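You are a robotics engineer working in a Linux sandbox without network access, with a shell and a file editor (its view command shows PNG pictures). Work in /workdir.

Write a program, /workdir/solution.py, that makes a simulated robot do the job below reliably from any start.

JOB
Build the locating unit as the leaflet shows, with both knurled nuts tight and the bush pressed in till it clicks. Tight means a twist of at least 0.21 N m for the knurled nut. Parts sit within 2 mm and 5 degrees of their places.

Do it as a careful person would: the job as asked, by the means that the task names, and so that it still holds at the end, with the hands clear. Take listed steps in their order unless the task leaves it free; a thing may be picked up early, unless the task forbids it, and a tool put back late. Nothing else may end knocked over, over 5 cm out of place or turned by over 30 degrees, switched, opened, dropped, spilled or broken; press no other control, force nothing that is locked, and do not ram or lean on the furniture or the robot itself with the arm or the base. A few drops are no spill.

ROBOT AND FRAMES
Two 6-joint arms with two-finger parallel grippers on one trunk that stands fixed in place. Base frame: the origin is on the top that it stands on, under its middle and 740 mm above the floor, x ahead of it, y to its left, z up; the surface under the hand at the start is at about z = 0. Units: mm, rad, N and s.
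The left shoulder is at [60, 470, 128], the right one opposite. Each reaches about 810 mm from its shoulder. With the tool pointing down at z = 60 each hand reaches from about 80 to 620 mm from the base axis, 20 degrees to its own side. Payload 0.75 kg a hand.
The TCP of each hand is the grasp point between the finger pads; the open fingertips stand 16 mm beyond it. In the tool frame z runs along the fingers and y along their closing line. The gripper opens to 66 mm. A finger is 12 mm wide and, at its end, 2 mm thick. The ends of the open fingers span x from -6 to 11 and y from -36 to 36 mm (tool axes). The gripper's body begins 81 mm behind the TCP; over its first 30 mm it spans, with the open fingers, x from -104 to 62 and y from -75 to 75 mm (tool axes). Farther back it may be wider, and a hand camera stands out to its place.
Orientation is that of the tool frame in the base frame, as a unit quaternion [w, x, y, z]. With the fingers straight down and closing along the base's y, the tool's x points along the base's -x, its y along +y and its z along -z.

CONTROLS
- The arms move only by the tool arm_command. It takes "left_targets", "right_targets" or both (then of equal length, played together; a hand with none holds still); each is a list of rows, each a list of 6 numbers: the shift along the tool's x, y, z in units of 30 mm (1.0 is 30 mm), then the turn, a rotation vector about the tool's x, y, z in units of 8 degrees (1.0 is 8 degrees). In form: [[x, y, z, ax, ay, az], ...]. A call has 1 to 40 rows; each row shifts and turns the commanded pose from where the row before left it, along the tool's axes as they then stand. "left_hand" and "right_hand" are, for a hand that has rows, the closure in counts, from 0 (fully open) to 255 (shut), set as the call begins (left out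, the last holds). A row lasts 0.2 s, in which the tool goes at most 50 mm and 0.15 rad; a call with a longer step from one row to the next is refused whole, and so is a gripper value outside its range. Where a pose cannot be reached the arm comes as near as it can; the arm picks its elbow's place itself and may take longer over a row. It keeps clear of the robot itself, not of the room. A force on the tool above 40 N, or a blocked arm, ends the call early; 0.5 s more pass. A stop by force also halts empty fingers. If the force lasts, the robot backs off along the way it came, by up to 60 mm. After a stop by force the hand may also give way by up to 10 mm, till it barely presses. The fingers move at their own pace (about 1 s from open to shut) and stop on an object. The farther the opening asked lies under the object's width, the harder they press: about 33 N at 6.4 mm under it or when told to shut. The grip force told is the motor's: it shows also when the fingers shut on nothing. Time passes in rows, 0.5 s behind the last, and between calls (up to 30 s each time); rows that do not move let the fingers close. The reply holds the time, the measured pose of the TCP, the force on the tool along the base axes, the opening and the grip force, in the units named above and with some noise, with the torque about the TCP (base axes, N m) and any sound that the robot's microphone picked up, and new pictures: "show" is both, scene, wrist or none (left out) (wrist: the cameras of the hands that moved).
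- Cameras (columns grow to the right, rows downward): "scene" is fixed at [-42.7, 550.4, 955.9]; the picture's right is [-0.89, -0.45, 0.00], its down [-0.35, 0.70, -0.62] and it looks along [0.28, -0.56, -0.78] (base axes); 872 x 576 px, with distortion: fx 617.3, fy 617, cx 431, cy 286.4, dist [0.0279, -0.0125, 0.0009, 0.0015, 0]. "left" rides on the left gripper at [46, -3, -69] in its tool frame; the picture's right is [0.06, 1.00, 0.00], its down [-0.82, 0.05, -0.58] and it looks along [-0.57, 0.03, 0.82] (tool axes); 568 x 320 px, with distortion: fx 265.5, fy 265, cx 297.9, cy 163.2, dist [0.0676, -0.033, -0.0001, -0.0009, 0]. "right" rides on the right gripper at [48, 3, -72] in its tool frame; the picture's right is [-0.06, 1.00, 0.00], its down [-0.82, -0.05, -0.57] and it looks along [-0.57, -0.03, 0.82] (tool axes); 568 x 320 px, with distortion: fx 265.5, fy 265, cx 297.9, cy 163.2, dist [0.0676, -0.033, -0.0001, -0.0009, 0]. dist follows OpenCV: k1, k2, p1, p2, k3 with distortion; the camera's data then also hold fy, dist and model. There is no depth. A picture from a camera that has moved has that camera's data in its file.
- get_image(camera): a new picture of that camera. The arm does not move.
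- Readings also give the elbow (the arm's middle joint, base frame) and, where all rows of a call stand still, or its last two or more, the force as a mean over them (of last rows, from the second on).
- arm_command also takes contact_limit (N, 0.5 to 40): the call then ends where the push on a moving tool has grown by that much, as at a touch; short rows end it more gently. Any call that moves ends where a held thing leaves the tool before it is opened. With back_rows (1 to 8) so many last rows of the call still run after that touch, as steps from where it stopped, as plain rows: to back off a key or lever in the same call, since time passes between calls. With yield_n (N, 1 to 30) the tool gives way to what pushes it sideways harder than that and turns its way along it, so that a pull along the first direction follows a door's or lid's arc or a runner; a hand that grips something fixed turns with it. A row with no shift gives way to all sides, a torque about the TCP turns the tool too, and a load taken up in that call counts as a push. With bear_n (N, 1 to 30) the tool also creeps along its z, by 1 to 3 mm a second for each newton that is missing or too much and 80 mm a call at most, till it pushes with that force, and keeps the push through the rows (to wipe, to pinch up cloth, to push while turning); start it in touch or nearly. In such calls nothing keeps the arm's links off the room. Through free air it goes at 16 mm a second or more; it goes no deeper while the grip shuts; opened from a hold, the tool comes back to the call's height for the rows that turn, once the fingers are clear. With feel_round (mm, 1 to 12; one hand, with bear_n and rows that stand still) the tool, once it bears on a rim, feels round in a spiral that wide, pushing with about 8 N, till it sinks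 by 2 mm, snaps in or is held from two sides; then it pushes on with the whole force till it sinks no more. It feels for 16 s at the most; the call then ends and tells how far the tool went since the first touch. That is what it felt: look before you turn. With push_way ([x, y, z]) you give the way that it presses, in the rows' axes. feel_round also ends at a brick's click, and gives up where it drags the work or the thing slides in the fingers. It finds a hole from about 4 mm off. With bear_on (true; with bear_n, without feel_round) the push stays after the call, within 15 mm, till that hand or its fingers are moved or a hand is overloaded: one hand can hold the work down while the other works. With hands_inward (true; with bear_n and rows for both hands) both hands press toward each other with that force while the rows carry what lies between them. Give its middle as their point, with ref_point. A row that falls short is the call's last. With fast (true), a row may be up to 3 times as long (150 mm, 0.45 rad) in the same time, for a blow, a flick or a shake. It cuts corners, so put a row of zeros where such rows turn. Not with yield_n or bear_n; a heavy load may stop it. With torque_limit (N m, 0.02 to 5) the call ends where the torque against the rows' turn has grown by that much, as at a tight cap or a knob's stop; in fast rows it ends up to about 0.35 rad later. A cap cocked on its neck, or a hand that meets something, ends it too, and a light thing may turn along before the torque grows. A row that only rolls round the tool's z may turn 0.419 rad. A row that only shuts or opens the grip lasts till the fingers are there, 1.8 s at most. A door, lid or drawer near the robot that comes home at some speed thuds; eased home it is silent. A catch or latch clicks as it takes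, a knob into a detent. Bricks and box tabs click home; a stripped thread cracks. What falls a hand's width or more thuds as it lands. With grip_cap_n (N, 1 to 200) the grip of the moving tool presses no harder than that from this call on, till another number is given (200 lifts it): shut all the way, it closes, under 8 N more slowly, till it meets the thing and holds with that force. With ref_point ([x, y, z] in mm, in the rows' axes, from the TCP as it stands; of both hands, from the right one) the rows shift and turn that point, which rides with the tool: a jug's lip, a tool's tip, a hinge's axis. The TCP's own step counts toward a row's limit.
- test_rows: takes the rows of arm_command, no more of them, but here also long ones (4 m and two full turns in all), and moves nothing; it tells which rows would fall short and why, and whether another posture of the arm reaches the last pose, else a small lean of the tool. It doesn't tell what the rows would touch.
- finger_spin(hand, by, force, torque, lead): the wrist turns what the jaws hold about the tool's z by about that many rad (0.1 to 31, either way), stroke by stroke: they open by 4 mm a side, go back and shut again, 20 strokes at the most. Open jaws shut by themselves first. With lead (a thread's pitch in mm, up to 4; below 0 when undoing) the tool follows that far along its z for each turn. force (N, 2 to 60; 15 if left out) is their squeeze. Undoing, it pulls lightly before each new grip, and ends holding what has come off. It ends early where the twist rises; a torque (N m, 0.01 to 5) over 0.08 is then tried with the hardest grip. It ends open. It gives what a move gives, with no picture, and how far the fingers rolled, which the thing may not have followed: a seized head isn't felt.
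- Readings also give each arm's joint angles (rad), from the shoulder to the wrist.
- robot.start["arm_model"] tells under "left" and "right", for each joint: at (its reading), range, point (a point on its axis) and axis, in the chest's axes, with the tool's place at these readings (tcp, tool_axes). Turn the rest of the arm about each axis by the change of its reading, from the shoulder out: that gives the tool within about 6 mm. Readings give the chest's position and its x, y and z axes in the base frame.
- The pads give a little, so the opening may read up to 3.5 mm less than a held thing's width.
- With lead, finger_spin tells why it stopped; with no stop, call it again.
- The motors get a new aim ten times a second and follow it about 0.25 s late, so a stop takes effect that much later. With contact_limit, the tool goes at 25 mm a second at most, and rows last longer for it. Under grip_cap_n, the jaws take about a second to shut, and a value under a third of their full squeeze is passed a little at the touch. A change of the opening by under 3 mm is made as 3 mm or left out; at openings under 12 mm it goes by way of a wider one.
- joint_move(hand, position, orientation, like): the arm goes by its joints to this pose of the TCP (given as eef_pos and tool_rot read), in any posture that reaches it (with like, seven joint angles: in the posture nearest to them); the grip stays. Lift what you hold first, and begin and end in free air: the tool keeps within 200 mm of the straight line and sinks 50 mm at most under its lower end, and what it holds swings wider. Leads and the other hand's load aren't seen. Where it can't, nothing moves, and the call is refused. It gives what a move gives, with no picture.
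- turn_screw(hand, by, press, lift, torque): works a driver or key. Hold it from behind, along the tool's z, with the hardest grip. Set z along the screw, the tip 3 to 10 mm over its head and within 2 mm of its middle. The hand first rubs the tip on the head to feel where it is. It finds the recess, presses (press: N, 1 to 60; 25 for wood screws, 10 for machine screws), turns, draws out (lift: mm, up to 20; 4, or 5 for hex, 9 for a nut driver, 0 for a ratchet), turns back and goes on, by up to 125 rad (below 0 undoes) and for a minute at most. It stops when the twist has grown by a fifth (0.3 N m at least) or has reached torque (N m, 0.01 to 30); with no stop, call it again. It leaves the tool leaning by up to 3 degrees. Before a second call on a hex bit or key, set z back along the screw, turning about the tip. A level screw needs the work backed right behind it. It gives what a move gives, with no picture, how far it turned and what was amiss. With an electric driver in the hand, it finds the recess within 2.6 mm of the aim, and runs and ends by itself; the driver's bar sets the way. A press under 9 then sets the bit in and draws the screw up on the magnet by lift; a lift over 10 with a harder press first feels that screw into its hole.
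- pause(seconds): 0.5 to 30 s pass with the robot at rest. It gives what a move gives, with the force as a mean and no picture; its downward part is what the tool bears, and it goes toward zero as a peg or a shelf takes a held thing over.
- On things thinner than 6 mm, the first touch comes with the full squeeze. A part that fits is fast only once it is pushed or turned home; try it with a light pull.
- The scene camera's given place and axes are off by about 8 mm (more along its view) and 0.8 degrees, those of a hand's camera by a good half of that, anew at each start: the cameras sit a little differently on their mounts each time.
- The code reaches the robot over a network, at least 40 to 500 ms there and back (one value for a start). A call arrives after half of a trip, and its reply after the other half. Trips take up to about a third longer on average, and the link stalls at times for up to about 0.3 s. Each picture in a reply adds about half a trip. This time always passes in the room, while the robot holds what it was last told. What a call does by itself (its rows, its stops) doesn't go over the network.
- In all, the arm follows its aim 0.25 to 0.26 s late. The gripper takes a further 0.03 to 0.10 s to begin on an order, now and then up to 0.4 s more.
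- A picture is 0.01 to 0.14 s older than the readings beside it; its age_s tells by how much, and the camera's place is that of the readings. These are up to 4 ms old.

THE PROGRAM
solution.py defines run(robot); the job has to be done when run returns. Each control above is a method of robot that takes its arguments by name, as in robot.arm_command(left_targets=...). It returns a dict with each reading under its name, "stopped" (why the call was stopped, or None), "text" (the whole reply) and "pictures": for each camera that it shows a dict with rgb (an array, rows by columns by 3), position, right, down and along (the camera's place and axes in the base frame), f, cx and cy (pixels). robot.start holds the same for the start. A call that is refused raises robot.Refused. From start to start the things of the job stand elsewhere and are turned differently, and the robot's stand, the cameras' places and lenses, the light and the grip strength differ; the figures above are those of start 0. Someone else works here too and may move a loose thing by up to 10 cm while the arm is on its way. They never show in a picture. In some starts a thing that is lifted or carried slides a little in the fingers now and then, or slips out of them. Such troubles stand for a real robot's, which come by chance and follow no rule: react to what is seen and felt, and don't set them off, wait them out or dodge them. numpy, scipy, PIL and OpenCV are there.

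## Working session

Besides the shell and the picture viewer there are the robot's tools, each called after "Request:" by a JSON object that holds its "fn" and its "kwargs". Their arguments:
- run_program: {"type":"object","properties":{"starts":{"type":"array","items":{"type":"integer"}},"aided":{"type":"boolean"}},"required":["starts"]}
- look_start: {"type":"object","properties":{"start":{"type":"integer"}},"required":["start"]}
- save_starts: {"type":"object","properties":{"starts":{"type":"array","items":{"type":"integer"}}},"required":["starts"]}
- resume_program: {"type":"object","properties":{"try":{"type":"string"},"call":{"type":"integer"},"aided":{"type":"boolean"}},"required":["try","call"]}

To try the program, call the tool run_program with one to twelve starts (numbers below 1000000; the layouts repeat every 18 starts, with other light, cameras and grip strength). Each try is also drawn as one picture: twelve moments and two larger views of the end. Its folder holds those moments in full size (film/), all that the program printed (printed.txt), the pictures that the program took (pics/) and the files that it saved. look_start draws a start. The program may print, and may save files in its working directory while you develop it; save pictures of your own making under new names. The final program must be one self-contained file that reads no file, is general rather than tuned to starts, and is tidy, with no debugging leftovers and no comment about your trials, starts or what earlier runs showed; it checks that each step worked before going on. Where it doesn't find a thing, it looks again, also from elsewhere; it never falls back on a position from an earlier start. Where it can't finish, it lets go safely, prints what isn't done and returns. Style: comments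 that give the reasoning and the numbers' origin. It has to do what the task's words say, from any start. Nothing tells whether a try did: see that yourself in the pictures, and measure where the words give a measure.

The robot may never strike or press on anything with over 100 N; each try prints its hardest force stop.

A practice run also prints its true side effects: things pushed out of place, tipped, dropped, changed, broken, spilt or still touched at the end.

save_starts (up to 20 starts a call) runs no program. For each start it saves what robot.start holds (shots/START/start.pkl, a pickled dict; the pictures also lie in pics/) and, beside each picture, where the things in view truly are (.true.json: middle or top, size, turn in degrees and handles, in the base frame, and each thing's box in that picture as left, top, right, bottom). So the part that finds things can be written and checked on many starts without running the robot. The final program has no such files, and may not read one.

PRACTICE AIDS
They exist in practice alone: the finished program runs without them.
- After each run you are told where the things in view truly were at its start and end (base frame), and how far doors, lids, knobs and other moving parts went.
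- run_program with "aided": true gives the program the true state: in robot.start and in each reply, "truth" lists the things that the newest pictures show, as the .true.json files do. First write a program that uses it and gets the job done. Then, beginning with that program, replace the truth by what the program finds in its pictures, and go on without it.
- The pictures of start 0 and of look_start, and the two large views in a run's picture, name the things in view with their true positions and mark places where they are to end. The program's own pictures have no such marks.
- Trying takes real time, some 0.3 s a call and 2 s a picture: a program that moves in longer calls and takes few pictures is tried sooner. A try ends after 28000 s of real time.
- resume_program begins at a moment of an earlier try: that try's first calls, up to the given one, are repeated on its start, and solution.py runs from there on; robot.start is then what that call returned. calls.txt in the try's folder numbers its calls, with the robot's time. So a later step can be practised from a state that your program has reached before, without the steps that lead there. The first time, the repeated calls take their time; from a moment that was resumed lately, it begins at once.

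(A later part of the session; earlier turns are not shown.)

```bash
cd /workdir && cat src/f_plan.py && sed -n 1,200p src/g_job.py
```

```text
# ---------------------------------------------------------------------------------------------- choosing a grasp

# For each part: the width that the fingers close on, the height on the part where they touch, and how far
# their tips reach past that point.
GRIPS = {
    'dowel': (12, 55, 8), 'riser': (40, 23, 8), 'blue shim': (40, 2.5, 4), 'red shim': (40, 1.5, 4),
    'retainer': (40, 8, 5), 'washer': (26, 2, 4), 'nut': (30, 13, 9.5), 'bush': (28, 15.5, 3.5),
    'ring': (34, 7, 4.5), 'pin': (22.6, 46, 8),
}
# The same for a part that lies on its side, where the top would stop the fingertips.
SIDE_GRIPS = {**GRIPS, 'dowel': (12, 53, 3), 'pin': (22.6, 46, 7), 'nut': (30, 13.5, 6)}
# And for one upside down. The bush is taken near its end, as a leaning finger's corner dips 9 mm toward the flange.
FLIPPED_GRIPS = {'nut': (30, 12, 6), 'bush': (22.6, 3, 4), 'retainer': (40, 5, 4)}
STROKE = 2.8    # a nut is spun by rolling the wrist from minus this to plus this
LEANS = np.arange(-125, 126, 5) * DEG
RELAY = 4.5    # setting a part down on the way costs as much as leaning by 35 degrees at both ends
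# The camera looks along a slender part that is held at this lean, and then sees least of where its foot is.
SLENDER, END_ON = ('dowel', 'pin'), -30 * DEG
PLAY = 16    # the fingers open this much wider than a part, where there is room


class Grip:
    """How a part is pinched: with so much play for the open fingers, and a plate so far off its middle.

    up is the way up in the part's own frame, as it lies. A half turn of the hand matters only for the riser on its side.
    """

    def __init__(self, kind, up=(0, 0, 1), play=PLAY, shift=0, half_turn=False):
        flipped = up[2] < -0.5
        self.kind, (self.width, height, past) = kind, (GRIPS if up[2] > 0.5 else FLIPPED_GRIPS if flipped else SIDE_GRIPS)[kind]
        self.pinch = pose((shift, 0, height), DOWN if flipped else np.eye(3))
        if abs(up[1]) > 0.5:
            # On its side the riser is taken by its two faces, 7 mm under its upper edge.
            self.width, self.pinch = 30, pose((0, 13 * up[1], 15), rot_z(np.pi / 2 * up[1]) @ rot_y(np.pi / 2) @ rot_z(np.pi * (0.5 + half_turn)))
        self.opening, self.cost = self.width + play, (PLAY - play) / 5 + abs(shift) / (20 if 'shim' in kind else 6)
        # The pads' middle is 2 mm off the tool's axis, but a nut has to lie on that axis to be spun.
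        self.reach = pose((0 if kind == 'nut' else -2, 0, past - 16))

    def tool(self, lean):
        """The tool's pose in the part's frame. It leans about the closing line; below 0 its camera is on top."""
        return self.pinch @ pose(rotation=rot_y(-lean) @ DOWN) @ self.reach


def grips_for(part):
    """Shims are light enough to be taken by an end; their shifts keep the fingers off the rails."""
    shifts = (0, 15, -15, 49, -49) if 'shim' in part.kind else (0, 20, -20) if part.shape.deck else (0,)
    up = part.shape.own[2, :3]
    grips = [Grip(part.kind, up, *way) for way in itertools.product((PLAY, 9), shifts, (False, True) if abs(up[1]) > 0.5 else (False,))]
    return sorted(grips, key=lambda grip: grip.cost)


class Holds:
    """The ways in which an arm can hold a part at a pose and lift it by rise: a table of costs by lean and turn.

    The fingers need so much room when the part is raised by clear. With a roll, the wrist should be near it.
    """

    def __init__(self, arm, grip, where, solids, rise=45, clear=5, least_room=3, roll=None):
        self.arm, self.grip, self.where, self.solids = arm, grip, where, solids
        self.rise, self.clear, self.least_room, self.roll = rise, clear, least_room, roll
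        self.turns, self.known = np.arange(0, 2 * np.pi, SHAPES[grip.kind].period or 10 * DEG), {}

    @cached_property
    def tools(self):
        return self.where @ pose(rotation=rot_z(self.turns)) @ self.grip.tool(LEANS)[:, None]

    @cached_property
    def costs(self):
        low, high = (self.arm.reading_for(raised(self.tools, up)) for up in (0, self.rise))
        margin = np.minimum(ease(self.arm.hand, low), ease(self.arm.hand, high))
        tilt = np.arccos(np.clip(-self.tools[..., 2, 2], -1, 1)) / DEG
        # Leaning with the camera low gives a flat view, which tells least about where things are.
        costs = tilt / np.where(self.tools[..., 2, 0] < 0, 15, 30) + 0.5 * abs(low[..., 3])
        costs += 4 * np.maximum(0, 0.25 - margin) + 5 * np.maximum(0, BENT + 0.1 - high[..., 2])
        costs += 0.1 * abs(low[..., 5]) if self.roll is None else abs(low[..., 5] - self.roll) + np.where(LEANS, np.inf, 0)[:, None]
        if self.grip.kind in SLENDER:
            costs += 1.3 * np.maximum(0, 1 - ((LEANS[:, None] - END_ON) / (22 * DEG)) ** 2)
        for tool in self.arm.tried:
            # The trace is over 2.75 for orientations within 29 degrees of each other.
            alike = (self.tools[..., :3, :3] * tool[:3, :3]).sum((-1, -2)) > 2.75
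            costs += 1.5 * alike * (np.linalg.norm(self.tools[..., :3, 3] - tool[:3, 3], axis=-1) < 12)
        # The fingers close level, unless the way that a dropped part lies leaves no choice.
        slope = abs(self.tools[..., 2, 1])
        return np.where((margin > 0) & (slope < 0.6) & (tilt < 66), costs + 15 * np.maximum(0, slope - 0.1), np.inf)

    @cached_property
    def bounds(self):
        return self.costs.min(1)

    def best(self, index):
        """(cost, turn) of the best hold at one lean, now with the room around the hand and the camera's view."""
        if index not in self.known:
            rims = SHAPES[self.grip.kind].fixed_edges[:, :3]
            foot, best = apply(raised(self.where, self.rise - 15), rims[rims[:, 2] < rims[:, 2].min() + 1]), (np.inf, None)
            for k in np.argsort(self.costs[index]):
                cost, tool = self.costs[index, k], self.tools[index, k]
                if cost >= best[0]:
                    break
                room = self.arm.room(raised(tool, self.clear), self.grip.opening, self.solids)
                if room > self.least_room and self.arm.admits(tool):
                    # The part's foot should be in sight as it enters or leaves its seat.
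                    hidden = self.solids.hide(foot, apply(raised(tool, self.rise - 15), self.arm.camera.local[:3, 3]))
                    best = min(best, (cost + max(0, 10 - room) / 4 + 2 * hidden.mean(), self.turns[k]))
            self.known[index] = best
        return self.known[index]


class Plan:
    """Carries a part to a place in one grasp: the lean, and the turn about the part's axis at both ends."""

    def __init__(self, cost=np.inf, arm=None, grip=None, place=None, lean=0.0, take_turn=0.0, put_turn=0.0):
        self.cost, self.arm, self.grip, self.place = cost, arm, grip, place
        self.lean, self.take_turn, self.put_turn = lean, take_turn, put_turn


def carry(takes, puts, extra, best):
    """The cheapest plan, given each arm's holds at the start and at the place, an extra cost and a plan to beat."""
    for take, put in zip(takes, puts):
        if extra >= best.cost or extra + take.bounds.min() >= best.cost:
            continue
        for index in np.argsort(take.bounds + put.bounds):
            if extra + take.bounds[index] + put.bounds[index] >= best.cost:
                break
            cost = extra + put.best(index)[0]
            if cost + take.bounds[index] < best.cost and cost + take.best(index)[0] < best.cost:
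                take_cost, take_turn = take.best(index)
                best = Plan(cost + take_cost, take.arm, take.grip, put.where, LEANS[index], take_turn, put.best(index)[1])
    return best


def free_spots(world, part, near, room=28):
    """Places on the bare top with room for a part and the fingers around it, the nearest and roomiest first."""
    spots = GRID[::5, ::5].reshape(-1, 3)
    bare = 5 * cv2.distanceTransform(cv2.medianBlur(world.bare.astype(np.uint8), 3), cv2.DIST_L2, 3)[::5, ::5].ravel().clip(0, 99)
    free = np.minimum(world.solids(without=[part]).distance(spots + (0, 0, 5)), bare + 8) - max(part.shape.radius, SHAPES[part.kind].radius)
    off_turrets = np.min([np.linalg.norm((spots - SHOULDER[hand])[:, :2], axis=1) for hand in HANDS], axis=0) > 250
    order = np.argsort(np.linalg.norm(spots - near, axis=1) - 2 * np.minimum(free, 60))
    return spots[order][(off_turrets & (free > room))[order]]


def plan_for(world, arms, part, place, depth, least_room):
    """The best way to a seat that lies so deep under its entry. It may lead to a spot where a hand takes it on."""
    solids, roll, best = world.solids(without=[part]), -STROKE if part.kind == 'nut' else None, Plan()

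    def holds(grip, where, **options):
        return [Holds(arm, grip, where, solids, **options) for arm in arms]

    def seats(grip):
        return holds(grip, place, rise=depth + 19, clear=np.clip(depth - 5, 5, 9), least_room=2, roll=roll)

    takes = {grip: holds(grip, part.pose @ part.shape.own, least_room=least_room) for grip in grips_for(part)}
    if not any(take.best(index)[0] < np.inf for each in takes.values() for take in each for index in np.argsort(take.bounds)):
        return best
    for grip, take in takes.items():
        best = carry(take, seats(grip), grip.cost, best)
    spots, again = free_spots(world, part, place[:3, 3])[:80], [Grip(part.kind, play=play) for play in (PLAY, 9)]
    ends = {grip: seats(grip) for grip in again}
    for spot in spots:
        halt, onward = pose(spot, place[:3, :3]), Plan(best.cost - RELAY - 0.7)
        for grip, end in ends.items():
            onward = carry(holds(grip, halt), end, grip.cost, onward)
        for grip, take in takes.items() if onward.arm else ():
            best = carry(take, holds(grip, halt), grip.cost + RELAY + onward.cost, best)
    if best.arm or not isinstance(part.shape, Toppled):
        return best
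    # What can't be set upright in one grasp is first turned halfway, with room to roll or fall, where and so that it can.
    # Where the hand has no room to lean that far, the part is only moved there.
    halfway = Toppled(SHAPES[part.kind], 90).own
    side = Grip(part.kind, halfway[2, :3])
    for way in (halfway, part.shape.own):
        for spot in [*free_spots(world, part, place[:3, 3], 60)[:30], *spots[:20]]:
            if best.arm and np.linalg.norm(spot - best.place[:3, 3]) > 80:
                break
            upright = holds(side, pose(spot))
            for halt in pose(spot, rot_z(np.arange(8) * np.pi / 4)):
                onward = carry(holds(side, halt @ halfway), upright, 0, Plan(best.cost - 0.7))
                for grip, take in takes.items() if onward.arm else ():
                    best = carry(take, holds(grip, halt @ way), grip.cost + onward.cost, best)
        if best.arm:
            break
    return best


# ---------------------------------------------------------------------------------------------- finding things

WANTED = {kind: 2 if kind in ('nut', 'washer', 'dowel') else 1 for kind in LANDMARKS + PARTS}
# The cells that a hand can reach, leaning by up to 65 degrees; behind the arms' feet the top ends.
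REACH = np.min([np.linalg.norm((CELLS - SHOULDER[hand])[..., :2], axis=2) for hand in HANDS], axis=0)
WORK_AREA = (REACH > 120) & (REACH < 700) & (CELLS[..., 0] > np.where(abs(CELLS[..., 1]) < 400, -60, 100))
# The job takes some 400 moves. After this many, trying on is unlikely to help.
MOST_MOVES = 1000


class Bench:
    """Both arms and what is known of the top in front of them."""

    def __init__(self, robot):
        self.world = World()
        self.arms = [Arm(robot, self.world, hand) for hand in HANDS]
        self.last_seen = {}

    @property
    def base(self):
        return self.world.all('base')[0]

    def use(self, arm):
        """One arm works at a time, with the other out of its way."""
        if sum(each.moves for each in self.arms) > MOST_MOVES:
            raise Stuck('it has taken too long')
        for other in self.arms:
            if other is not arm:
                other.park()
        return arm

    def missing(self, kinds):
        return [kind for kind in kinds if len(self.world.all(kind)) < WANTED[kind]]

    def lose(self, part):
        self.last_seen[part.kind] = part.pose[:3, 3]
        self.world.drop(part)

    def view_from(self, arm, tools):
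        """A view from the first of these poses that the arm can get to; or None."""
        for tool in itertools.islice(tools, 3):
            try:
                return self.use(arm).travel(tool, opening=66, look=True)
            except Trouble:
                for each in self.arms:
                    each.regain_track()
        return None

    def views_of(self, place, distance, tilt, turns, leeway=40):
        """Views of a place, taken as they are asked for: one for each turn of the nearer hand, then of the other."""
        ways = {arm: np.linalg.norm(SHOULDER[arm.hand] - place) + 0.2 * np.linalg.norm(arm.aim[:3, 3] - place) for arm in self.arms}
        for arm in sorted(ways, key=ways.get):
            for turn in turns:
                view = self.view_from(arm, arm.viewpoints(place, distance, tilt, turn, leeway))
                if view:
                    self.orient(view)
                    yield view

    def orient(self, view):
        """Corrects the arm's errors on the things that stand fast, and gives those that it saw."""
        found = []
        for landmark in self.world.all('base') + self.world.all('board'):
            if match := self.world.track(view, landmark):
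                landmark.credit += match.sure and np.linalg.norm(match.pose[:3, 3]) < 420
                found.append(landmark)
        self.world.note_bare_top(view)
        return found

    def discover(self, view, kinds, astray=False):
        for kind in kinds:
            while self.missing([kind]) and (find := self.world.search(view, kind, astray)):
                self.world.enter(kind, *find)
                t, m = self.world.all(kind)[-1], find[0]  # dbg
                print(f'    found {kind} {t.pose[:3, 3].round()} up {t.shape.own[2, 2]:.1f} aslant {find[2] is ASLANT} q {m.quality:.2f} r {m.rims:.2f} c {m.colour:.2f} seen {m.seen:.2f} d {m.pose[2, 3]:.0f}')  # dbg

    def overlook(self):
        """Finds the big things from a height that clears the leaflet, wherever it stands."""
        for (swing, radius), arm in itertools.product(((50, 380), (30, 380), (65, 340), (45, 460), (10, 320), (40, 240)), self.arms[::-1]):
            if not self.missing(LANDMARKS):
                break
            turn = rot_z(swing * DEG * (1 if arm.hand == 'right' else -1))
            tool = pose(SHOULDER[arm.hand] + turn @ (radius, 0, 210), turn @ rot_y(-12 * DEG) @ DOWN)
            view = self.view_from(arm, [tool])
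            if view:
                view = arm.find_fingers(view)
                self.orient(view)
                self.discover(view, LANDMARKS)

    def doubt(self, arm):
        """Makes the filter less sure of itself, as a false fit may have misled it."""
        self.world.fade(arm.joints, 1, np.full(6, 1.2 * DEG))
        for thing in self.world.loose(LANDMARKS):
            self.world.fade(thing, 1, spread(8, 0, 0, 1.5))

    def calibrate(self, arm):
        """Finds the arm's errors from views of the base, or else of the board, and its camera's mount from its fingers."""
        seen = 0
        for landmark in self.world.all('base') + self.world.all('board'):
            for distance, tilt, turn in ((300, 15, 0), (250, 30, -65), (230, 5, -130), (230, 20, 0), (250, 30, 65),
                                         (230, 5, 130), (260, 15, -20)):
                view = self.view_from(arm, arm.viewpoints(landmark.pose[:3, 3] + (0, 0, BASE_TOP), distance, tilt, turn, 20))
                if view and landmark in self.orient(arm.find_fingers(view)):
                    seen += 1
                elif view:
                    self.doubt(arm)
            if seen >= 4:
                return

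    def survey(self, kinds, near, turn, astray):
        """Looks where these kinds can be, first near a place, until none is missing or all has been seen."""
        cells = CELLS.reshape(-1, 3)
        fitting = np.any([list(map(bool, self.world.postures(kind, cells[:, :2], astray))) for kind in kinds], axis=0)
        fitting &= self.world.solids().distance(cells + (0, 0, 150)) > 0
        unseen, weight = WORK_AREA & fitting.reshape(WORK_AREA.shape), np.exp(-np.linalg.norm(CELLS - near, axis=2) / 250)
        views = 0
        while self.missing(kinds) and unseen.any() and views < 25:
            farthest = min(450, *map(sight, self.missing(kinds)))
            place = cells[(cv2.GaussianBlur(unseen * weight, (0, 0), 3) * unseen).argmax()]
            unseen &= np.linalg.norm(CELLS - place, axis=2) > 65
            for view in itertools.islice(self.views_of(place + (0, 0, 20), 0.68 * farthest, 20, [turn], 160), 1):
                self.world.review(view)
                self.discover(view, kinds, astray)
                unseen &= ~self.world.shown(view, farthest)
                views += 1

    def confirm(self, kinds):
        """Looks from other sides at what was seen only once. From afar, a piece of the leaflet can pass for the board."""
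        for thing in self.world.loose(kinds):
            distance, tilt, turns = (330, 15, (0, -65)) if thing.kind in LANDMARKS else (210, 30, (70, -70))
            views = self.views_of(apply(thing.pose, thing.shape.skin.mean(0)), distance, tilt, turns)
            while thing.credit == 1 and (view := next(views, None)):
                self.world.review(view)
            if thing.credit == 1 and thing.kind in LANDMARKS:
                self.world.drop(thing)
                for arm in self.arms:
                    self.doubt(arm)

    def find(self, kinds, near, astray=False):
        """Searches in rounds, each from another side; the later ones also take parts that aren't where they are kept."""
        for turn, anywhere in ((0, astray), (80, astray), (-80, True), (140, True)):
            self.survey(kinds, near, turn, anywhere)
            self.confirm(kinds)
            if not self.missing(kinds):
                return

    def prepare(self):
        """Calibrates both arms and finds everything, so that no hand comes low near something unknown."""
        for arm in self.arms:
            arm.regain_track()
            arm.follow(arm.upright_path(arm.aim, 330))
        self.overlook()
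        self.find(['base', 'board'], np.array([300, 0, 0]))
        if self.missing(['base', 'board']):
            raise Stuck('the base plate and the parts board were not both found')
        for arm in self.arms:
            self.calibrate(arm)
        self.find(ON_BOARD, self.world.all('board')[0].pose[:3, 3])
        self.find([kind for kind in PARTS if kind not in ON_BOARD], self.base.pose[:3, 3])


# ---------------------------------------------------------------------------------------------- the job

# How well a part's pose in the hand is known before a picture of it.
IN_HAND = np.array([0.8, 0.4, 0.8, 0.6 * DEG, 0.8 * DEG, 0.6 * DEG])
# A nut starts on the thread 9 mm over its seat and goes down by 1.5 mm a turn. By the count of its turns it meets the
# washer with 0.2 to 0.4 mm to go; LAST_TURN leaves a margin on that.
THREAD, PITCH, LAST_TURN = 9.0, 1.5, 1.1
# Twists as read, which is with some 0.06 N m of friction. Over SEATED the nut bears on its washer. It is turned to the
# higher of TIGHT; the lower, still well over the 0.21 N m asked, will do where the fingers slip first.
SEATED, TIGHT = 0.16, (0.33, 0.38)
# The fingers open this wide round a nut, so as not to turn it back, though the hand wanders by some mm as it rolls.
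ROUND_NUT = 50


class Step:
    """A part's seat in the base's frame, and the heights of its underside where it first and last can catch."""

    def __init__(self, kind, y, seat, entry, snag=None):
        self.kind, self.entry, self.part, self.done = kind, entry, None, False
        self.seat = pose((0, y, seat), rot_z(np.pi / 2))
        # A held part's height is known to some 3 mm; halfway down from its last snag it is surely past it.
        self.inside = seat + np.clip(((snag or entry) - seat) / 2, 3.5, 8)
        # How low it is carried. A nut stops on its thread; the bush would roll out of the grip under a long push.
        self.last = {'nut': entry - 3.5, 'bush': entry - 8}.get(kind, seat - 1.5)
        # How far a part that is down may be off its seat: the ring lies loose, the bush unpressed, a dowel may lean.
        self.play = spread(1 if kind == 'ring' else 0.4, 1.5 if kind == 'bush' else 0.2, 1 if kind == 'dowel' else 0.3, 0.5)
        self.rise = 0.0    # of a nut: how far it has yet to go


def leaflet_steps(side):
    """The leaflet's order; the green shim is spare. Of each pair, the one on the given side comes first."""
    plates = (('riser', 24), ('blue shim', 54), ('red shim', 59), ('retainer', 62))
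    return ([Step('dowel', y * DOWEL_Y, 4, BASE_TOP) for y in (side, -side)]
            + [Step(kind, 0, seat, STUD_TOP, 69) for kind, seat in plates]
            + [Step('washer', y * STUD_Y, 76, STUD_TOP) for y in (side, -side)]
            + [Step('nut', y * STUD_Y, 80, STUD_TOP) for y in (side, -side)]
            + [Step('bush', 0, 63, 76), Step('ring', 0, 80, 80), Step('pin', 0, 65, 92, 80)])


class Job(Bench):
```

```bash
cd /workdir && sed -n 200,460p src/g_job.py
```

```text
class Job(Bench):
    def __init__(self, robot):
        super().__init__(robot)
        self.steps = leaflet_steps(1)

    def prepare(self):
        """Pairs are begun on the side away from the parts board, so that no part is carried over its twin."""
        super().prepare()
        self.steps = leaflet_steps(1 if apply(inverse(self.base.pose), self.world.all('board')[0].pose[:3, 3])[1] < 0 else -1)

    def fitted(self, kind):
        return next(step.part for step in self.steps if step.kind == kind)

    def seat(self, step):
        """Where a part belongs. The last three line up with the retainer, which has some play on the dowels."""
        shift = self.fitted('retainer').local[:2, 3] if step.kind in ('bush', 'ring', 'pin') else (0, 0)
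        return self.base.pose @ pose((*shift, 0)) @ step.seat

    def orient_on_unit(self, view):
        for thing in [self.base] + [step.part for step in self.steps if step.done][-4:]:
            self.world.track(view, thing)

    # ---- taking and setting down

    def close_look(self, arm, part, hold, distance, opening):
        """A pose over a hold. A camera that leans low would look past the part from there, so it backs off instead."""
        tool = part.pose @ hold
        up = min(distance, 15 / max(-tool[2, 0], 0.01))
        behind = raised(tool, up) @ pose((0, 0, up - distance))
        fits = ease(arm.hand, arm.reading_for(behind)) > 0 and arm.room(behind, opening, self.world.solids(without=[part])) > 5
        return arm.within_reach(behind if fits else raised(tool, distance))

    def take(self, part, plan):
        """Picks a part up, with two close looks at it on the way, as someone may have moved it."""
        arm, grip = self.use(plan.arm), plan.grip
        frame = part.shape.own @ pose(rotation=rot_z(plan.take_turn))
        hold = frame @ grip.tool(plan.lean)
        arm.tried.append(part.pose @ hold)
        for distance in (90, 40):
            target = self.close_look(arm, part, hold, distance, grip.opening)
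            view = arm.travel(target, opening=grip.opening, look=True) if distance == 90 else arm.approach(target, look=True)
            self.world.fade(part, 1, spread(1, 0, 0, 1))
            if self.world.turned_over(view, part):
                raise Trouble('it is upside down')
            if not self.world.track(view, part) and self.world.in_sight(view, part):
                self.lose(part)
                raise Trouble('it is not where it was')
        arm.learn()
        arm.approach(raised(part.pose @ hold, 25), beyond=17)
        arm.learn()
        arm.glide(part.pose @ hold)
        arm.follow([], opening=0)
        arm.follow([])
        arm.grip = grip
        if not arm.holding:
            self.lose(part)
            arm.follow([], opening=min(max(arm.width + 8, grip.opening), 66))
            raise Trouble('the fingers have not closed on it')
        # The fingers have centred the part and squared it to themselves; along them it is where it was.
        meant = inverse(grip.tool(plan.lean)) @ grip.pinch
        slip = between(meant, inverse(arm.tool.pose) @ part.pose @ frame @ grip.pinch) * (1, 0, 1, 0, 1, 0)
        self.world.put(part, moved(meant, slip) @ inverse(grip.pinch), np.zeros(6), arm.tool)
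        self.world.fade(part, 1, IN_HAND, grip.pinch)
        arm.held, arm.bias, part.shape = part, np.zeros(6), SHAPES[part.kind]
        arm.glide(raised(arm.aim, 25))
        self.check_hold(arm, arm.glide(arm.within_reach(raised(arm.aim, 20)), 8, look=True))

    def check_hold(self, arm, view):
        if not arm.holding:
            raise Trouble('it has slipped out')
        self.world.track_held(arm.mask(view, outline_only=True), arm.held, arm.grip.pinch)

    @staticmethod
    def tool_for(arm, place):
        """The tool's pose that brings the held part to a place."""
        return place @ inverse(arm.held.local)

    def set_down(self, arm, place):
        """Puts the held part on the top. Unless it is upright, or a plate on its end, it may roll and has to be found again."""
        part = arm.held
        self.check_hold(arm, arm.travel(arm.within_reach(raised(self.tool_for(arm, place), 30)), look=True))
        arm.approach(raised(self.tool_for(arm, place), 8))
        arm.learn()
        arm.glide(raised(self.tool_for(arm, place), -1.5), 2)
        arm.follow([], opening=arm.grip.width + 12)
        arm.held = None
        on_end = part.shape.deck and abs(place[2, 0]) > 0.9
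        middle, ahead = apply(part.pose, (0, 0, part.shape.deck / 2)), part.pose[:3, 2 if on_end else 0]
        self.world.put(part, pose((*middle[:2], 0), rot_z(heading(ahead))), spread(2, 0.3, 0.2, 3))
        if on_end:
            part.shape = TOPPLED[part.kind][0]
        elif place[2, 2] < 0.9:
            self.lose(part)
        arm.glide(arm.within_reach(raised(arm.aim, 40)), 6)

    def put_aside(self, arm):
        """Sets the held part down on a free spot, upright if the hand can do that."""
        part, solids = arm.held, self.world.solids(without=[arm.held])
        ways = [shape.own @ pose(rotation=rot_z(turn)) for shape in [part.shape] + TOPPLED.get(part.kind, []) for turn in (0, np.pi)]
        turns = heading(part.pose[:3, 0]) + np.array([0, 30, -30, 60, -60, 90]) * DEG
        for way, spot, turn in itertools.product(ways, free_spots(self.world, part, arm.aim[:3, 3])[:150], turns):
            place = pose(spot, rot_z(turn)) @ way
            tool = self.tool_for(arm, place)
            if (min(ease(arm.hand, arm.reading_for(raised(tool, up))) for up in (0, 45)) > 0.1
                    and arm.room(raised(tool, 5), arm.width + PLAY, solids) > 1):
                return self.set_down(arm, place)
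        raise Trouble(f'there is no room to set the {part.kind} down')

    @staticmethod
    def withdraw(arm, opening, **options):
        """Opens the hand and lifts it into free air."""
        if opening:
            arm.follow([], opening=opening)
        view = arm.glide(arm.within_reach(raised(arm.aim, 35)), 5, **options)
        arm.regain_track()
        return view

    # ---- putting a part in

    def watch(self, arm, view):
        """Measures the held part and the unit in one view."""
        self.check_hold(arm, view)
        self.orient_on_unit(view)

    def mouth(self, step):
        """How far beside its seat a part has to enter. The pin first passes the ring, which lies loose on the bush."""
        return (self.fitted('ring').pose - self.seat(step))[:2, 3] if step.kind == 'pin' else np.zeros(2)

    def doubt_ring(self, step):
        """A pin that has been tried, or has fallen, may have pushed the ring."""
        if step.kind == 'pin':
            self.world.fade(self.fitted('ring'), 1, spread(2, 0, 0, 0))

    def insert(self, arm, step, turn):
        """Lines the held part up over its seat and lowers it in; each new try feels farther around."""
        part, planned, level = arm.held, arm.held.local, step.seat[2, 3]

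        def seat(height, aside=(0, 0)):
            return self.tool_for(arm, pose((*aside, height - level)) @ self.seat(step) @ pose(rotation=rot_z(turn)))

        self.watch(arm, arm.travel(arm.within_reach(seat(step.entry + 35)), look=True))
        arm.learn()
        # The first stroke down may end up to 11 mm low, so it is made with room to spare.
        self.watch(arm, arm.approach(seat(step.entry + 12), look=True))
        arm.learn()
        arm.tried.append(seat(level))
        for radius in (1.5, 2.5, 2.5, 4):
            # Each move ends about a millimetre off by chance; the chamfers take up to 1.5 mm.
            for allowed in (0.7, 0.9, 1.1, 1.3, 1.5):
                if abs(between(planned, part.local)[4]) > 25 * DEG:
                    raise Trouble('it has swung round in the fingers')
                self.watch(arm, arm.approach(seat(step.entry + 5, self.mouth(step)), look=True))
                arm.learn()
                miss = between(seat(step.entry + 5, self.mouth(step)) @ part.local, part.pose)
                print(f'    over the seat, off by {miss[:3].round(2)} mm {(miss[3:] / DEG).round(2)} deg', self.mouth(step).round(1))  # dbg
                if np.linalg.norm(miss[:2]) < allowed and np.linalg.norm(miss[3:]) < 1.5 * DEG:
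                    break
            # The part is let go a little early where the fingers would meet the unit.
            solids, last = self.world.solids(without=[part]), step.last
            while arm.room(seat(last), arm.width + 1, solids) < 0.8 and last < step.entry:
                last += 0.5
            self.lower(arm, step, seat, last, radius)
            self.doubt_ring(step)
            self.watch(arm, arm.look())
            miss = between(self.seat(step) @ pose(rotation=rot_z(turn)), part.pose)
            print(f'    end: part at {miss.round(3)}')  # dbg
            # Nothing guides the ring; any other part that is this low is on its stud or in its hole.
            low = miss[2] + level < (step.entry - 3.5 if step.kind == 'bush' else max(last + 5, step.inside))
            if low and np.linalg.norm(miss[:2]) < (1.5 if step.kind == 'ring' else radius + 2):
                return
            arm.glide(raised(arm.aim, max(step.entry + 12 - (arm.aim @ part.local)[2, 3], 8)))
        raise Trouble('it does not go in')

    def lower(self, arm, step, seat, last, radius):
        """Lowers the held part in stages to a last height, or as far as it will go."""
        part, mouth = arm.held, self.mouth(step)
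        aside = mouth

        def caught(lag=3.5):
            """The arm is soft, so a part that catches shows as the hand staying behind."""
            return part.pose[2, 3] > max(height + lag, step.inside)

        # A slender part swings in the fingers under a push on its foot, so its stages are short.
        for height in [*np.arange(step.entry - 5, last + 2, -5 if step.kind in SLENDER else -10), last]:
            arm.glide(seat(height, aside))
            print(f'    lowered to {height:.1f}, lag {part.pose[2, 3] - height:.2f}, off {between(seat(height, aside) @ part.local, part.pose)[:2].round(2)}', arm.reply[arm.hand + '_contact_force'])  # dbg
            # The bush has so little play that it catches every other time, and too near this height to tell.
            if step.kind == 'bush' and height > step.last:
                self.wiggle(arm, 1.3)
                print(f'    wiggled anyway, lag {part.pose[2, 3] - height:.2f}')  # dbg
            # Nor may a slender part be dragged about.
            for size in () if step.kind in SLENDER else (1.5, 2.5):
                if caught():
                    self.wiggle(arm, size)
                    print(f'    wiggled, lag {part.pose[2, 3] - height:.2f}')  # dbg
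            # Failing that, it is lifted and tried at places around.
            for place in [aside + radius * np.array([np.cos(a), np.sin(a)]) for a in np.array([0, 3, 1, 4, 2, 5]) * np.pi / 3]:
                if caught() and step.kind in SLENDER:
                    # Once it is aslant, each further push would swing it more.
                    self.check_hold(arm, arm.look())
                    if part.pose[2, 2] < np.cos(4 * DEG):
                        return
                if caught():
                    aside, clear = place, part.pose[2, 3] + 4
                    up = arm.line(arm.aim, raised(arm.aim, clear - height), 4)
                    arm.follow(up + arm.line(seat(clear + 1, aside), seat(height, aside), 3))
                    print(f'    pecked at {aside.round(1)}, lag {part.pose[2, 3] - height:.2f}')  # dbg
            if caught(5):
                return
            if mouth.any():
                aside, mouth = aside - mouth, np.zeros(2)
                arm.glide(seat(height - 2, aside))

    @staticmethod
    def wiggle(arm, radius):
        """Circles the tool while it bears lightly, so that the part's chamfer finds the hole."""
        centre = arm.aim
        poses = [pose(radius * np.array([np.cos(a), np.sin(a), 0])) @ centre for a in np.arange(9) * np.pi / 4]
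        arm.follow([arm.reading_for(each) for each in poses + [centre]])

    def leave_on_unit(self, arm, step):
        step.part, arm.held = arm.held, None
        step.rise = THREAD if step.kind == 'nut' else 0.0
        self.world.put(step.part, raised(step.seat, step.rise), spread(0.5, 1, 1, 0.5), self.base)

    def rise_of(self, step, view):
        """How high a part sits over its seat: 0 once a view shows it down, and None if it isn't there at all."""
        part, depth, hanging = step.part, step.entry - step.seat[2, 3], []
        ways = [(raised(step.seat, rise), spread(0.6, 3, 2, 0.7), 0.1 * (rise == 0)) for rise in np.arange(0, depth + 6, 6)]
        if step.kind == 'bush':
            # It may also lie cocked in the mouth of its hole, with its middle 4 mm over that.
            tilts = [rot_z(way) @ rot_y(tilt * DEG) @ rot_z(np.pi / 2 - way) for tilt in (18, 36) for way in np.arange(8) * np.pi / 4]
            ways += [(pose((0, 0, step.entry + 4), tilt) @ pose((0, 0, -8.5)), spread(2, 2, 8, 1), -0.05) for tilt in tilts]
        for view in itertools.chain([view] if view else [], self.views_of(self.seat(step)[:3, 3] + (0, 0, depth / 2), 175, 35, (60, -60))):
            self.orient_on_unit(view)
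            found = []
            for local, deviations, favour in ways:
                self.world.put(part, local, deviations, self.base)
                match = self.world.match(view, part)
                if match.convincing:
                    found.append((match.merit + favour, view.camera.pose @ match.pose))
            if found:
                where = max(found, key=lambda entry: entry[0])[1]
                miss = between(self.seat(step), where)
                print('    seated at', miss[:3].round(2), (miss[3:] / DEG).round(1))  # dbg
                # One view tells the height to some 2 mm, while a part that has caught hangs 6 mm high or more.
                # The bush only has to stand straight in its hole, as it is yet to be pressed.
                if miss[2] < (7.5 if step.kind == 'bush' else 4) and np.linalg.norm(miss[3:5]) < 4 * DEG:
                    self.world.put(part, step.seat, step.play, self.base)
                    self.world.track(view, part)
                    return 0.0
                hanging.append(inverse(self.base.pose) @ where)
            else:  # dbg
                print('    not seen on its seat')  # dbg
            if len(hanging) == 2:
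                self.world.put(part, hanging[1], spread(1, 2, 2, 1), self.base)
                return max(hanging[1][2, 3] - step.seat[2, 3], 4)
        self.world.put(part, step.seat, spread(0.5, 1, 1, 0.5), self.base)
        return None

    def check_seat(self, step, view=None, allowed=0.0):
```

```bash
cd /workdir && sed -n 460,700p src/g_job.py; cat dev/cfg.py; cat dev/harness.py
```

```text
    def check_seat(self, step, view=None, allowed=0.0):
        """Makes sure that a part has gone down. One that hangs too high counts as loose again."""
        part, rise = step.part, self.rise_of(step, view)
        if rise is not None and rise <= allowed:
            return rise
        step.part = None
        if rise is None:
            self.lose(part)
            raise Trouble('it is not on its seat')
        self.world.put(part, part.pose, spread(1, 2, 2, 1))
        raise Trouble('it has not gone down')

    # ---- work on a part that is in

    def best_tool(self, step, hold, roll):
        """An arm and its pose for work on a seated part, given the tool's pose on it."""
        solids, options = self.world.solids(without=[step.part]), []
        leans = [0] if step.kind == 'nut' else np.arange(0, 31, 3) * DEG
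        for arm, lean, turn in itertools.product(self.arms, leans, np.arange(0, 360, 10) * DEG):
            out = heading(self.seat(step)[:2, 3] - SHOULDER[arm.hand][:2])
            tool = pose(self.seat(step)[:3, 3], rot_z(out) @ rot_y(-lean) @ rot_z(turn)) @ hold
            readings = np.array([arm.reading_for(raised(tool, up)) for up in (0, 26)])
            margin = ease(arm.hand, readings).min()
            if margin > 0:
                away = np.linalg.norm(arm.aim[:3, 3] - tool[:3, 3]) > 150
                cost = lean / (3 * DEG) + abs(readings[0, 5] - roll) + 2 * away + 4 * max(0, 0.25 - margin)
                options.append((cost + 15 * max(0, BENT + 0.1 - readings[0, 2]), arm, tool))
        for _, arm, tool in sorted(options, key=lambda option: option[0]):
            if arm.room(raised(tool, 3), ROUND_NUT if step.kind == 'nut' else 19, solids) > 2:
                return self.use(arm), tool
        raise Trouble('no hand reaches it on the unit')

    @staticmethod
    def come_over(arm, tool, opening):
        """Brings the open hand down on a pose, from wherever it is."""
        if np.linalg.norm(arm.aim[:2, 3] - tool[:2, 3]) > 6 or abs(arm.reading_for(tool) - arm.goal).max() > 0.4:
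            arm.travel(arm.within_reach(raised(tool, 35)), opening=opening)
        arm.approach(raised(tool, 5), opening=opening)
        arm.learn()

    @staticmethod
    def spin(arm, step):
        """One stroke on a nut, with the full grip, as it works its way out of a light one. Tells whether it is tight."""
        start, free = arm.joints.reading[5], (step.rise - LAST_TURN) * 2 * np.pi / PITCH
        if free > 0.3:
            with suppress(Trouble):
                arm.roll(min(start + free, STROKE), wait=2, opening=0, torque_limit=0.15)
        else:
            arm.follow([], opening=0)
        # On the washer the twist grows by 1 N m a radian, and from about 0.4 N m on the fingers roll off the nut.
        # A stop on torque comes too late for that, so the twist is read after each small turn.
        twists, bearing = [0, arm.twist], 0
        while arm.goal[5] < STROKE + (0.1 if bearing else -0.01) and bearing < 7 and np.mean(twists[-2:]) < TIGHT[1]:
            if arm.width < GRIPS['nut'][0] - 3.5:
                break
            arm.roll(arm.goal[5] + (0.05 if bearing or twists[-1] > SEATED else 0.14), wait=0)
            twists.append(arm.twist)
            bearing += bearing > 0 or np.mean(twists[-2:]) > SEATED + 0.06
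            print(f'    twist {arm.twist:.2f} q6 {arm.joints.reading[5]:.3f} w {arm.width}')  # dbg
        turned = (arm.joints.reading[5] - start) / (2 * np.pi)
        step.rise = 0 if max(twists) > SEATED + 0.06 else max(step.rise - turned * PITCH, 0)
        print(f'    spun: twist {arm.twist:.2f} q6 {arm.joints.reading[5]:.2f} w {arm.width} rise {step.rise:.2f}')  # dbg
        if arm.width < GRIPS['nut'][0] - 6:
            raise Trouble('the fingers have lost it')
        return np.convolve(twists, (0.5, 0.5)).max() > TIGHT[0]

    def regrip(self, arm, step):
        """Opens on a nut, rolls back and looks at it. Tells whether the hand is still well placed for a stroke."""
        arm.relax(self.seat(step) @ self.nut_hold(step))
        view = arm.roll(-STROKE, wait=3, opening=ROUND_NUT, look=True)
        arm.learn()
        self.orient_on_unit(view)
        self.world.put(step.part, raised(step.seat, step.rise), spread(0.4, 2.5, 0.7, 0.5), self.base)
        # A nut that is plainly higher than its turns suggest has been late to take on the thread.
        found = self.world.match(view, step.part).convincing  # dbg
        if self.world.track(view, step.part) and between(step.seat, step.part.local)[2] > step.rise + 3:
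            step.rise = between(step.seat, step.part.local)[2] - 2
        miss = between(arm.tool.pose, self.seat(step) @ self.nut_hold(step))
        print(f'    stroke: found {found} nut at {between(step.seat, step.part.local).round(2)} tool miss {miss[:3].round(1)}')  # dbg
        return np.linalg.norm(miss[:2]) < 5 and abs(miss[2]) < 4.5

    @staticmethod
    def nut_hold(step):
        """The fingertips end 4 mm over the nut's foot, so that the pads cover its knurl."""
        return pose((0, 0, step.rise + 20), DOWN)

    def tighten(self, step, arm):
        """Screws a nut down, stroke by stroke; an arm that has just put it on makes the first."""
        for _ in range(14):
            if not arm:
                arm, tool = self.best_tool(step, self.nut_hold(step), -STROKE)
                self.come_over(arm, tool, ROUND_NUT)
                arm.glide(tool)
                arm.relax(tool)
            if self.spin(arm, step):
                # The twist has shown that it is there, whether or not a view does.
                if self.rise_of(step, self.withdraw(arm, ROUND_NUT, look=True)):
                    raise Trouble('it has got tight over its seat')
                return
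            if not arm.on_track:
                self.withdraw(arm, ROUND_NUT)
                arm = None
            elif not self.regrip(arm, step):
                arm = None
        raise Trouble('it does not get tight')

    @property
    def clicked(self):
        return any(sound in arm.heard for arm in self.arms for sound in ('snap', 'click'))

    def press(self, step):
        """Presses on the bush's flange with the tips of the fingers until it snaps in, which takes some 26 N."""
        # Each 3 mm past the touch add some 4 N. Should friction in the reading bring the robot's force stop too
        # early, longer strides carry a little past it.
        for stride in (3, 9, 18):
            if self.clicked:
                return
            arm, tool = self.best_tool(step, pose((0, 0, 17), DOWN) @ pose((-3, 0, -15.5)), 0)
            self.come_over(arm, raised(tool, 6), 19.5)
            with suppress(Trouble):
                for depth in range(0, 40, stride):
                    arm.glide(raised(tool, -depth), stride / 2 if depth else 2)
                    print('    press', depth, (arm.tool.pose[:3, 3] - tool[:3, 3]).round(2), arm.reply[arm.hand + '_contact_force'], arm.heard)  # dbg
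                    if self.clicked:
                        break
                arm.glide(raised(tool, 10), 5)
            self.withdraw(arm, None)
        if not self.clicked:
            raise Trouble('it has not clicked')

    # ---- the steps

    def fetch(self, step):
        """Brings a part to its seat and gives the arm that holds it there; or None if it was set down on the way."""
        if self.missing([step.kind]):
            self.find([step.kind], self.last_seen.get(step.kind, self.base.pose[:3, 3]), astray=True)
        if not self.world.loose([step.kind]):
            raise Stuck(f'a {step.kind} was not found')
        place, depth = self.seat(step), step.entry - step.seat[2, 3]
        # Where a dropped part leaves the fingers no room, they may graze what is beside it; the arm is soft.
        for least_room in (3, 0, -3):
            plans = {part: plan_for(self.world, self.arms, part, place, depth, least_room) for part in self.world.loose([step.kind])}
            # One that has fallen on the base comes first, as it would be in its twin's way.
            part = min(plans, key=lambda part: plans[part].cost + 50 * (np.linalg.norm((part.pose - self.base.pose)[:2, 3]) > 90))
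            if (plan := plans[part]).arm:
                break
        else:
            self.lose(part)
            raise Trouble('no hand can take it as it seems to lie')
        print(f'  {step.kind}: {plan.arm.hand} arm, lean {plan.lean / DEG:.0f}, cost {plan.cost:.1f}, shift {plan.grip.pinch[0, 3]}', '' if plan.place is place else 'by way of the top')  # dbg
        self.take(part, plan)
        if plan.place is not place:
            return self.set_down(plan.arm, plan.place @ pose(rotation=rot_z(plan.put_turn)))
        self.insert(plan.arm, step, plan.put_turn)
        self.leave_on_unit(plan.arm, step)
        return plan.arm

    def finish(self, step, arm):
        """Checks a part that has been put in, and tightens or presses it. The arm, if any, still holds it."""
        if step.kind == 'nut':
            if not arm:
                step.rise = max(self.check_seat(step, allowed=THREAD + 3) - 2, 0)
            self.tighten(step, arm)
        else:
            self.check_seat(step, arm and self.withdraw(arm, arm.grip.width + 12, look=True))
        if step.kind == 'bush':
            self.press(step)
        step.done = True

    def recover(self, step=None):
        """After trouble, brings each hand into free air with nothing in it."""
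        for arm in self.arms:
            if arm.held and not arm.holding:
                # What slips out over its seat may well have dropped into it.
                if step and np.linalg.norm((arm.held.pose - self.seat(step))[:2, 3]) < 8:
                    self.leave_on_unit(arm, step)
                else:
                    self.lose(arm.held)
                    arm.held = None
            if arm.aim[2, 3] < 160 or not arm.on_track:
                self.withdraw(arm, None if arm.held else min(arm.width + 10, 66))
            if arm.held:
                self.put_aside(arm)

    def do(self, step):
        troubled = False
        for arm in self.arms:
            arm.tried = []
        for _ in range(16):
            try:
                if troubled:
                    self.recover(step)
                troubled = False
                arm = None if step.part else self.fetch(step)
                if step.part:
                    return self.finish(step, arm)
            except Trouble as trouble:
                print(f'{step.kind}: {trouble}')
                self.doubt_ring(step)
                troubled = True
        raise Stuck(f'the {step.kind} could not be fitted')

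    def leave(self):
        """Sets down what is held and takes both hands out of the way."""
        for _ in range(3):
            try:
                self.recover()
                for arm in self.arms:
                    arm.park()
                return
            except Trouble as trouble:
                print(f'Clearing the hands: {trouble}')


def run(robot):
    cv2.setNumThreads(1)    # the pictures are small, and the world goes on for as long as any thread computes
    job = Job(robot)
    try:
        job.prepare()
        for step in job.steps:
            job.do(step)
        print('The locating unit is built.')
    except (Trouble, Stuck) as reason:
        print(f'Stopped, as {reason}. Not done:', ', '.join(step.kind for step in job.steps if not step.done))
    job.leave()
import S, numpy as np, traceback
KINDS=['bush','retainer','riser','bush','ring','pin','bush']
def MAXCALLS(start): return 420
class Reached(Exception): pass
def install(H):
    use=S.Bench.use
    def _use(s,arm):
        if H.G['n']>MAXCALLS(H.G.get('start')): raise S.Stuck('call limit of the harness')
        return use(s,arm)
    S.Bench.use=_use
    S.Job.seat=lambda s,step: s.base.pose@step.seat
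    S.Job.doubt_ring=lambda s,step: None
    def insert(s,arm,step,turn):
        tool=s.tool_for(arm,S.pose((0,0,step.entry+35-step.seat[2,3]))@s.seat(step)@S.pose(rotation=S.rot_z(turn)))
        H.G['armed']=H.G.get('want_drop')
        s.watch(arm,arm.travel(arm.within_reach(tool),look=True))
        H.G['armed']=False
        raise Reached()
    S.Job.insert=insert
class Dropper:
    """opens the fingers at a random row of a carry"""
    def __init__(s,H,robot): s.H,s.r,s.rng=H,robot,np.random.default_rng(H.G['start']+1000); s.start,s.Refused=robot.start,robot.Refused
    def __getattr__(s,n): return getattr(s.r,n)
    def __reduce__(s): return (type(None),())
    def arm_command(s,**k):
        h='left' if 'left_targets' in k else 'right'; job=s.H.G['job']; arm=job.arms[h=='right']; rows=k[h+'_targets']
        if arm.held and s.H.G.get('armed') and len(rows)>9:
            s.H.G['armed']=s.H.G['want_drop']=False
            n=int(s.rng.integers(2,max(3,int(len(rows)*0.55))))
            for_=dict(show='none')
            s.r.arm_command(**{h+'_targets':rows[:n]},show='none')
            s.r.arm_command(**{h+'_targets':rows[n:n+2],h+'_hand':int(max(0,255*(1-(arm.width+7)/66.4)))},show='none')
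            r=s.r.arm_command(**{h+'_targets':[[0]*6],h+'_hand':255},show='both')
            s.H.print('FORCED DROP',arm.held.kind,'row',n,'of',len(rows),'at',r[h+'_eef_pos'],s.H.truth_of(arm.held.kind))
            return dict(r,stopped='forced drop')
        return s.r.arm_command(**k)
def main(H,robot):
    robot=Dropper(H,robot); job=S.Job(robot); dead=set()
    try:
        job.prepare(); H.report(job,H.G['start']); H.print('prepared at %.0f s'%H.G['t'],job.missing(S.WANTED))
        for kind in KINDS:
            if kind in dead: continue
            step=next(s for s in job.steps if s.kind==kind); H.checkpoint(kind); H.G['want_drop']=True; n0=H.G['n']
            try: job.do(step)
            except Reached: H.print('ZOO OK',kind,'calls',H.G['n']-n0,'dropped' if not H.G['want_drop'] else 'NOT dropped',H.truth_of(kind))
            except S.Stuck as e:
                H.print('ZOO FAIL',kind,e,H.truth_of(kind)); dead.add(kind)
                if 'limit' in str(e): raise
            H.G['armed']=H.G['want_drop']=False
            try: job.recover()
            except S.Trouble as e:
                H.print('ZOO recover',e); job.recover()
    except (S.Trouble,S.Stuck) as e: H.print('STOPPED',e)
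    job.leave()
"""dev harness: logs every call, draws overlays, keeps checkpoints for resume_program"""
import os, re, sys, time, pickle, traceback, builtins
os.environ['OMP_NUM_THREADS']='1'
import numpy as np, cv2
import S, dbg, cfg
cv2.setNumThreads(1)
try:
    import threadpoolctl; threadpoolctl.threadpool_limits(1)
except Exception: pass
G=dict(n=0,job=None,view=None,truth={},t=0,out='.')
def pack(r):
    r=dict(r)
    if 'pictures' in r: r['pictures']={k:dict(p,rgb=cv2.imencode('.png',p['rgb'])[1]) for k,p in r['pictures'].items()}
    return r
def unpack(r):
    r=dict(r)
    if 'pictures' in r: r['pictures']={k:dict(p,rgb=cv2.imdecode(p['rgb'],1)) for k,p in r['pictures'].items()}
    return r
def load(folder):
    out=[]
    with open(folder+'/log.pkl','rb') as f:
        while True:
            try: out.append(pickle.load(f))
            except Exception: return out
def flush_view():
    if G['view'] is None or G['job'] is None: return
    n,v=G['view']; G['view']=None; W=G['job'].world; cam=v.camera.pose; items=[]
    for t in W.things:
        if t.kind and len(t.shape.fixed_edges): items.append((t.shape,S.inverse(cam)@t.pose,(0,255,0) if t.parent is not None and t.parent.kind is None else (255,0,255),W.solids(cam,[t])))
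    im=dbg.overlay(S,v,items,2); cv2.putText(im,str(n),(6,24),0,.8,(255,255,0),2)
    os.makedirs(G['out']+'/ov',exist_ok=True); cv2.imwrite(f"{G['out']}/ov/{n:04d}.jpg",im[:,:,::-1],[1,88])
class Proxy:
    def __init__(s,robot):
        s._r=robot; s.start=robot.start; s.Refused=robot.Refused; s._f=open('log.pkl','ab'); s._log('start',{},robot.start)
    def _log(s,name,kw,r):
        pickle.dump((G['n'],name,kw,pack(r) if isinstance(r,dict) else r),s._f); s._f.flush()
        if isinstance(r,dict):
            G['t']=r.get('time_s',G['t']); G['last']=r
            if r.get('truth'): G['truth']=r['truth']
    def __getattr__(s,name):
        def call(**kw):
            flush_view(); G['n']+=1
            try: r=getattr(s._r,name)(**kw)
            except s.Refused as e: s._log(name,kw,str(e)); print('REFUSED',name,e); raise
            s._log(name,kw,r)
            odd=[l for l in r['text'].split('\n') if not re.match(r'(time_s|left|right|chest|truth|stops so far)',l)]
            if (odd or r.get('stopped')) and name!='test_rows': print('   !!',name,r.get('stopped'),' / '.join(odd)[:400])
            return r
        return call
    def __reduce__(s): return (type(None),())
class Replay(Proxy):
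    def __init__(s,log,n=0):
        s._l={e[0]:e for e in log}; s.start=unpack(log[0][3]); s.Refused=type('Refused',(Exception,),{}); G['n']=n
    def __getattr__(s,name):
        def call(**kw):
            flush_view(); G['n']+=1
            if G['n'] not in s._l or s._l[G['n']][1]!=name: raise SystemExit(f"replay ends at {G['n']}")
            r=s._l[G['n']][3]
            if isinstance(r,str): raise s.Refused(r)
            if kw.get('show')=='wrist' and not r['pictures']: raise SystemExit(f"replay diverges at {G['n']}")
            G['t']=r.get('time_s',G['t']); G['last']=r
            if r.get('truth'): G['truth']=r['truth']
            return unpack(r)
        return call
def checkpoint(tag):
    job=G['job']; os.makedirs(G['out']+'/ck',exist_ok=True)
    for a in job.arms: a.reply={k:v for k,v in a.reply.items() if k!='pictures'}
    pickle.dump(job,open(f"{G['out']}/ck/{G['n']}.pkl",'wb')); print('== checkpoint',tag)
def fresh(t):
    sh=t.shape
    if sh.by_hue: return S.ON_WOOD[S.TOPPLED[t.kind][0]]
    if isinstance(sh,S.Toppled): return min(S.TOPPLED[t.kind],key=lambda x:abs(x.own[2,2]-sh.own[2,2]))
    if t.kind=='dowel' and t.parent is None and abs(t.pose[2,3]-5)<2: return S.KEPT['dowel','board'][0]
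    return S.SHAPES[t.kind]
def restore(path,robot):
    job=pickle.load(open(path,'rb'))
    for a in job.arms: a.robot=robot
    for t in job.world.things:
        if t.kind: t.shape=fresh(t)
    G['job']=job; return job
def truth_of(kind):
    T=G['truth']; T=T.get('things',[]) if isinstance(T,dict) else T
    return [(t['centre'],t['yaw'],t['tilt'],t['foot_top_z']) for t in T if t['name']==dbg.NAMES.get(kind,kind)]
def report(job,start):
    T=dbg.truths(start%18); out=[]
    for t in job.world.things:
        if t.kind and t.kind!='rails':
            tt=T.get(dbg.NAMES.get(t.kind,t.kind))
            e=min((t.pose[:3,3]-(*x['centre'][:2],x['foot_top_z'][0]) for x in tt),key=np.linalg.norm) if tt else None
            out.append(f"{t.kind}{'@' if e is None else ' '}{','.join('%.0f'%x for x in (t.pose[:3,3] if e is None else e))}")
    print(' ',' | '.join(out),'MISSING',job.missing(S.WANTED))
    for a in job.arms: print(' ',a.hand,np.degrees(a.joints.offsets).round(1),a.camera.local[:3,3].round(1))
def install():
    if G.get('installed'): return
    G['installed']=True
    real=builtins.print
    vf=open(G['out']+'/verbose.txt','a')
    def stamped(*a,**k):
        s=' '.join(map(str,a)); real(f"[{G['n']} {G['t']:.0f}s]",s,file=vf,flush=True)
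        if G.get('loud') or not s.startswith((' ','==')): real(f"[{G['n']}]",s[:200 if 'Traceback' not in s else 3000],flush=True)
    S.print=stamped; globals()['print']=stamped
    view=S.Arm._view
    def _view(s,r): v=view(s,r); G['view']=(G['n'],v); return v
    S.Arm._view=_view
    init=S.Job.__init__
    def _init(s,r): init(s,r); G['job']=s
    S.Job.__init__=_init
    cfg.install(sys.modules[__name__])
def run(robot):
    install(); G['start']=int(os.getcwd().split('start')[-1].split('_')[0]); t0=time.process_time()
    try: cfg.main(sys.modules[__name__],Proxy(robot))
    except Exception: print(traceback.format_exc())
    flush_view(); print('cpu %.0f s'%(time.process_time()-t0))
```

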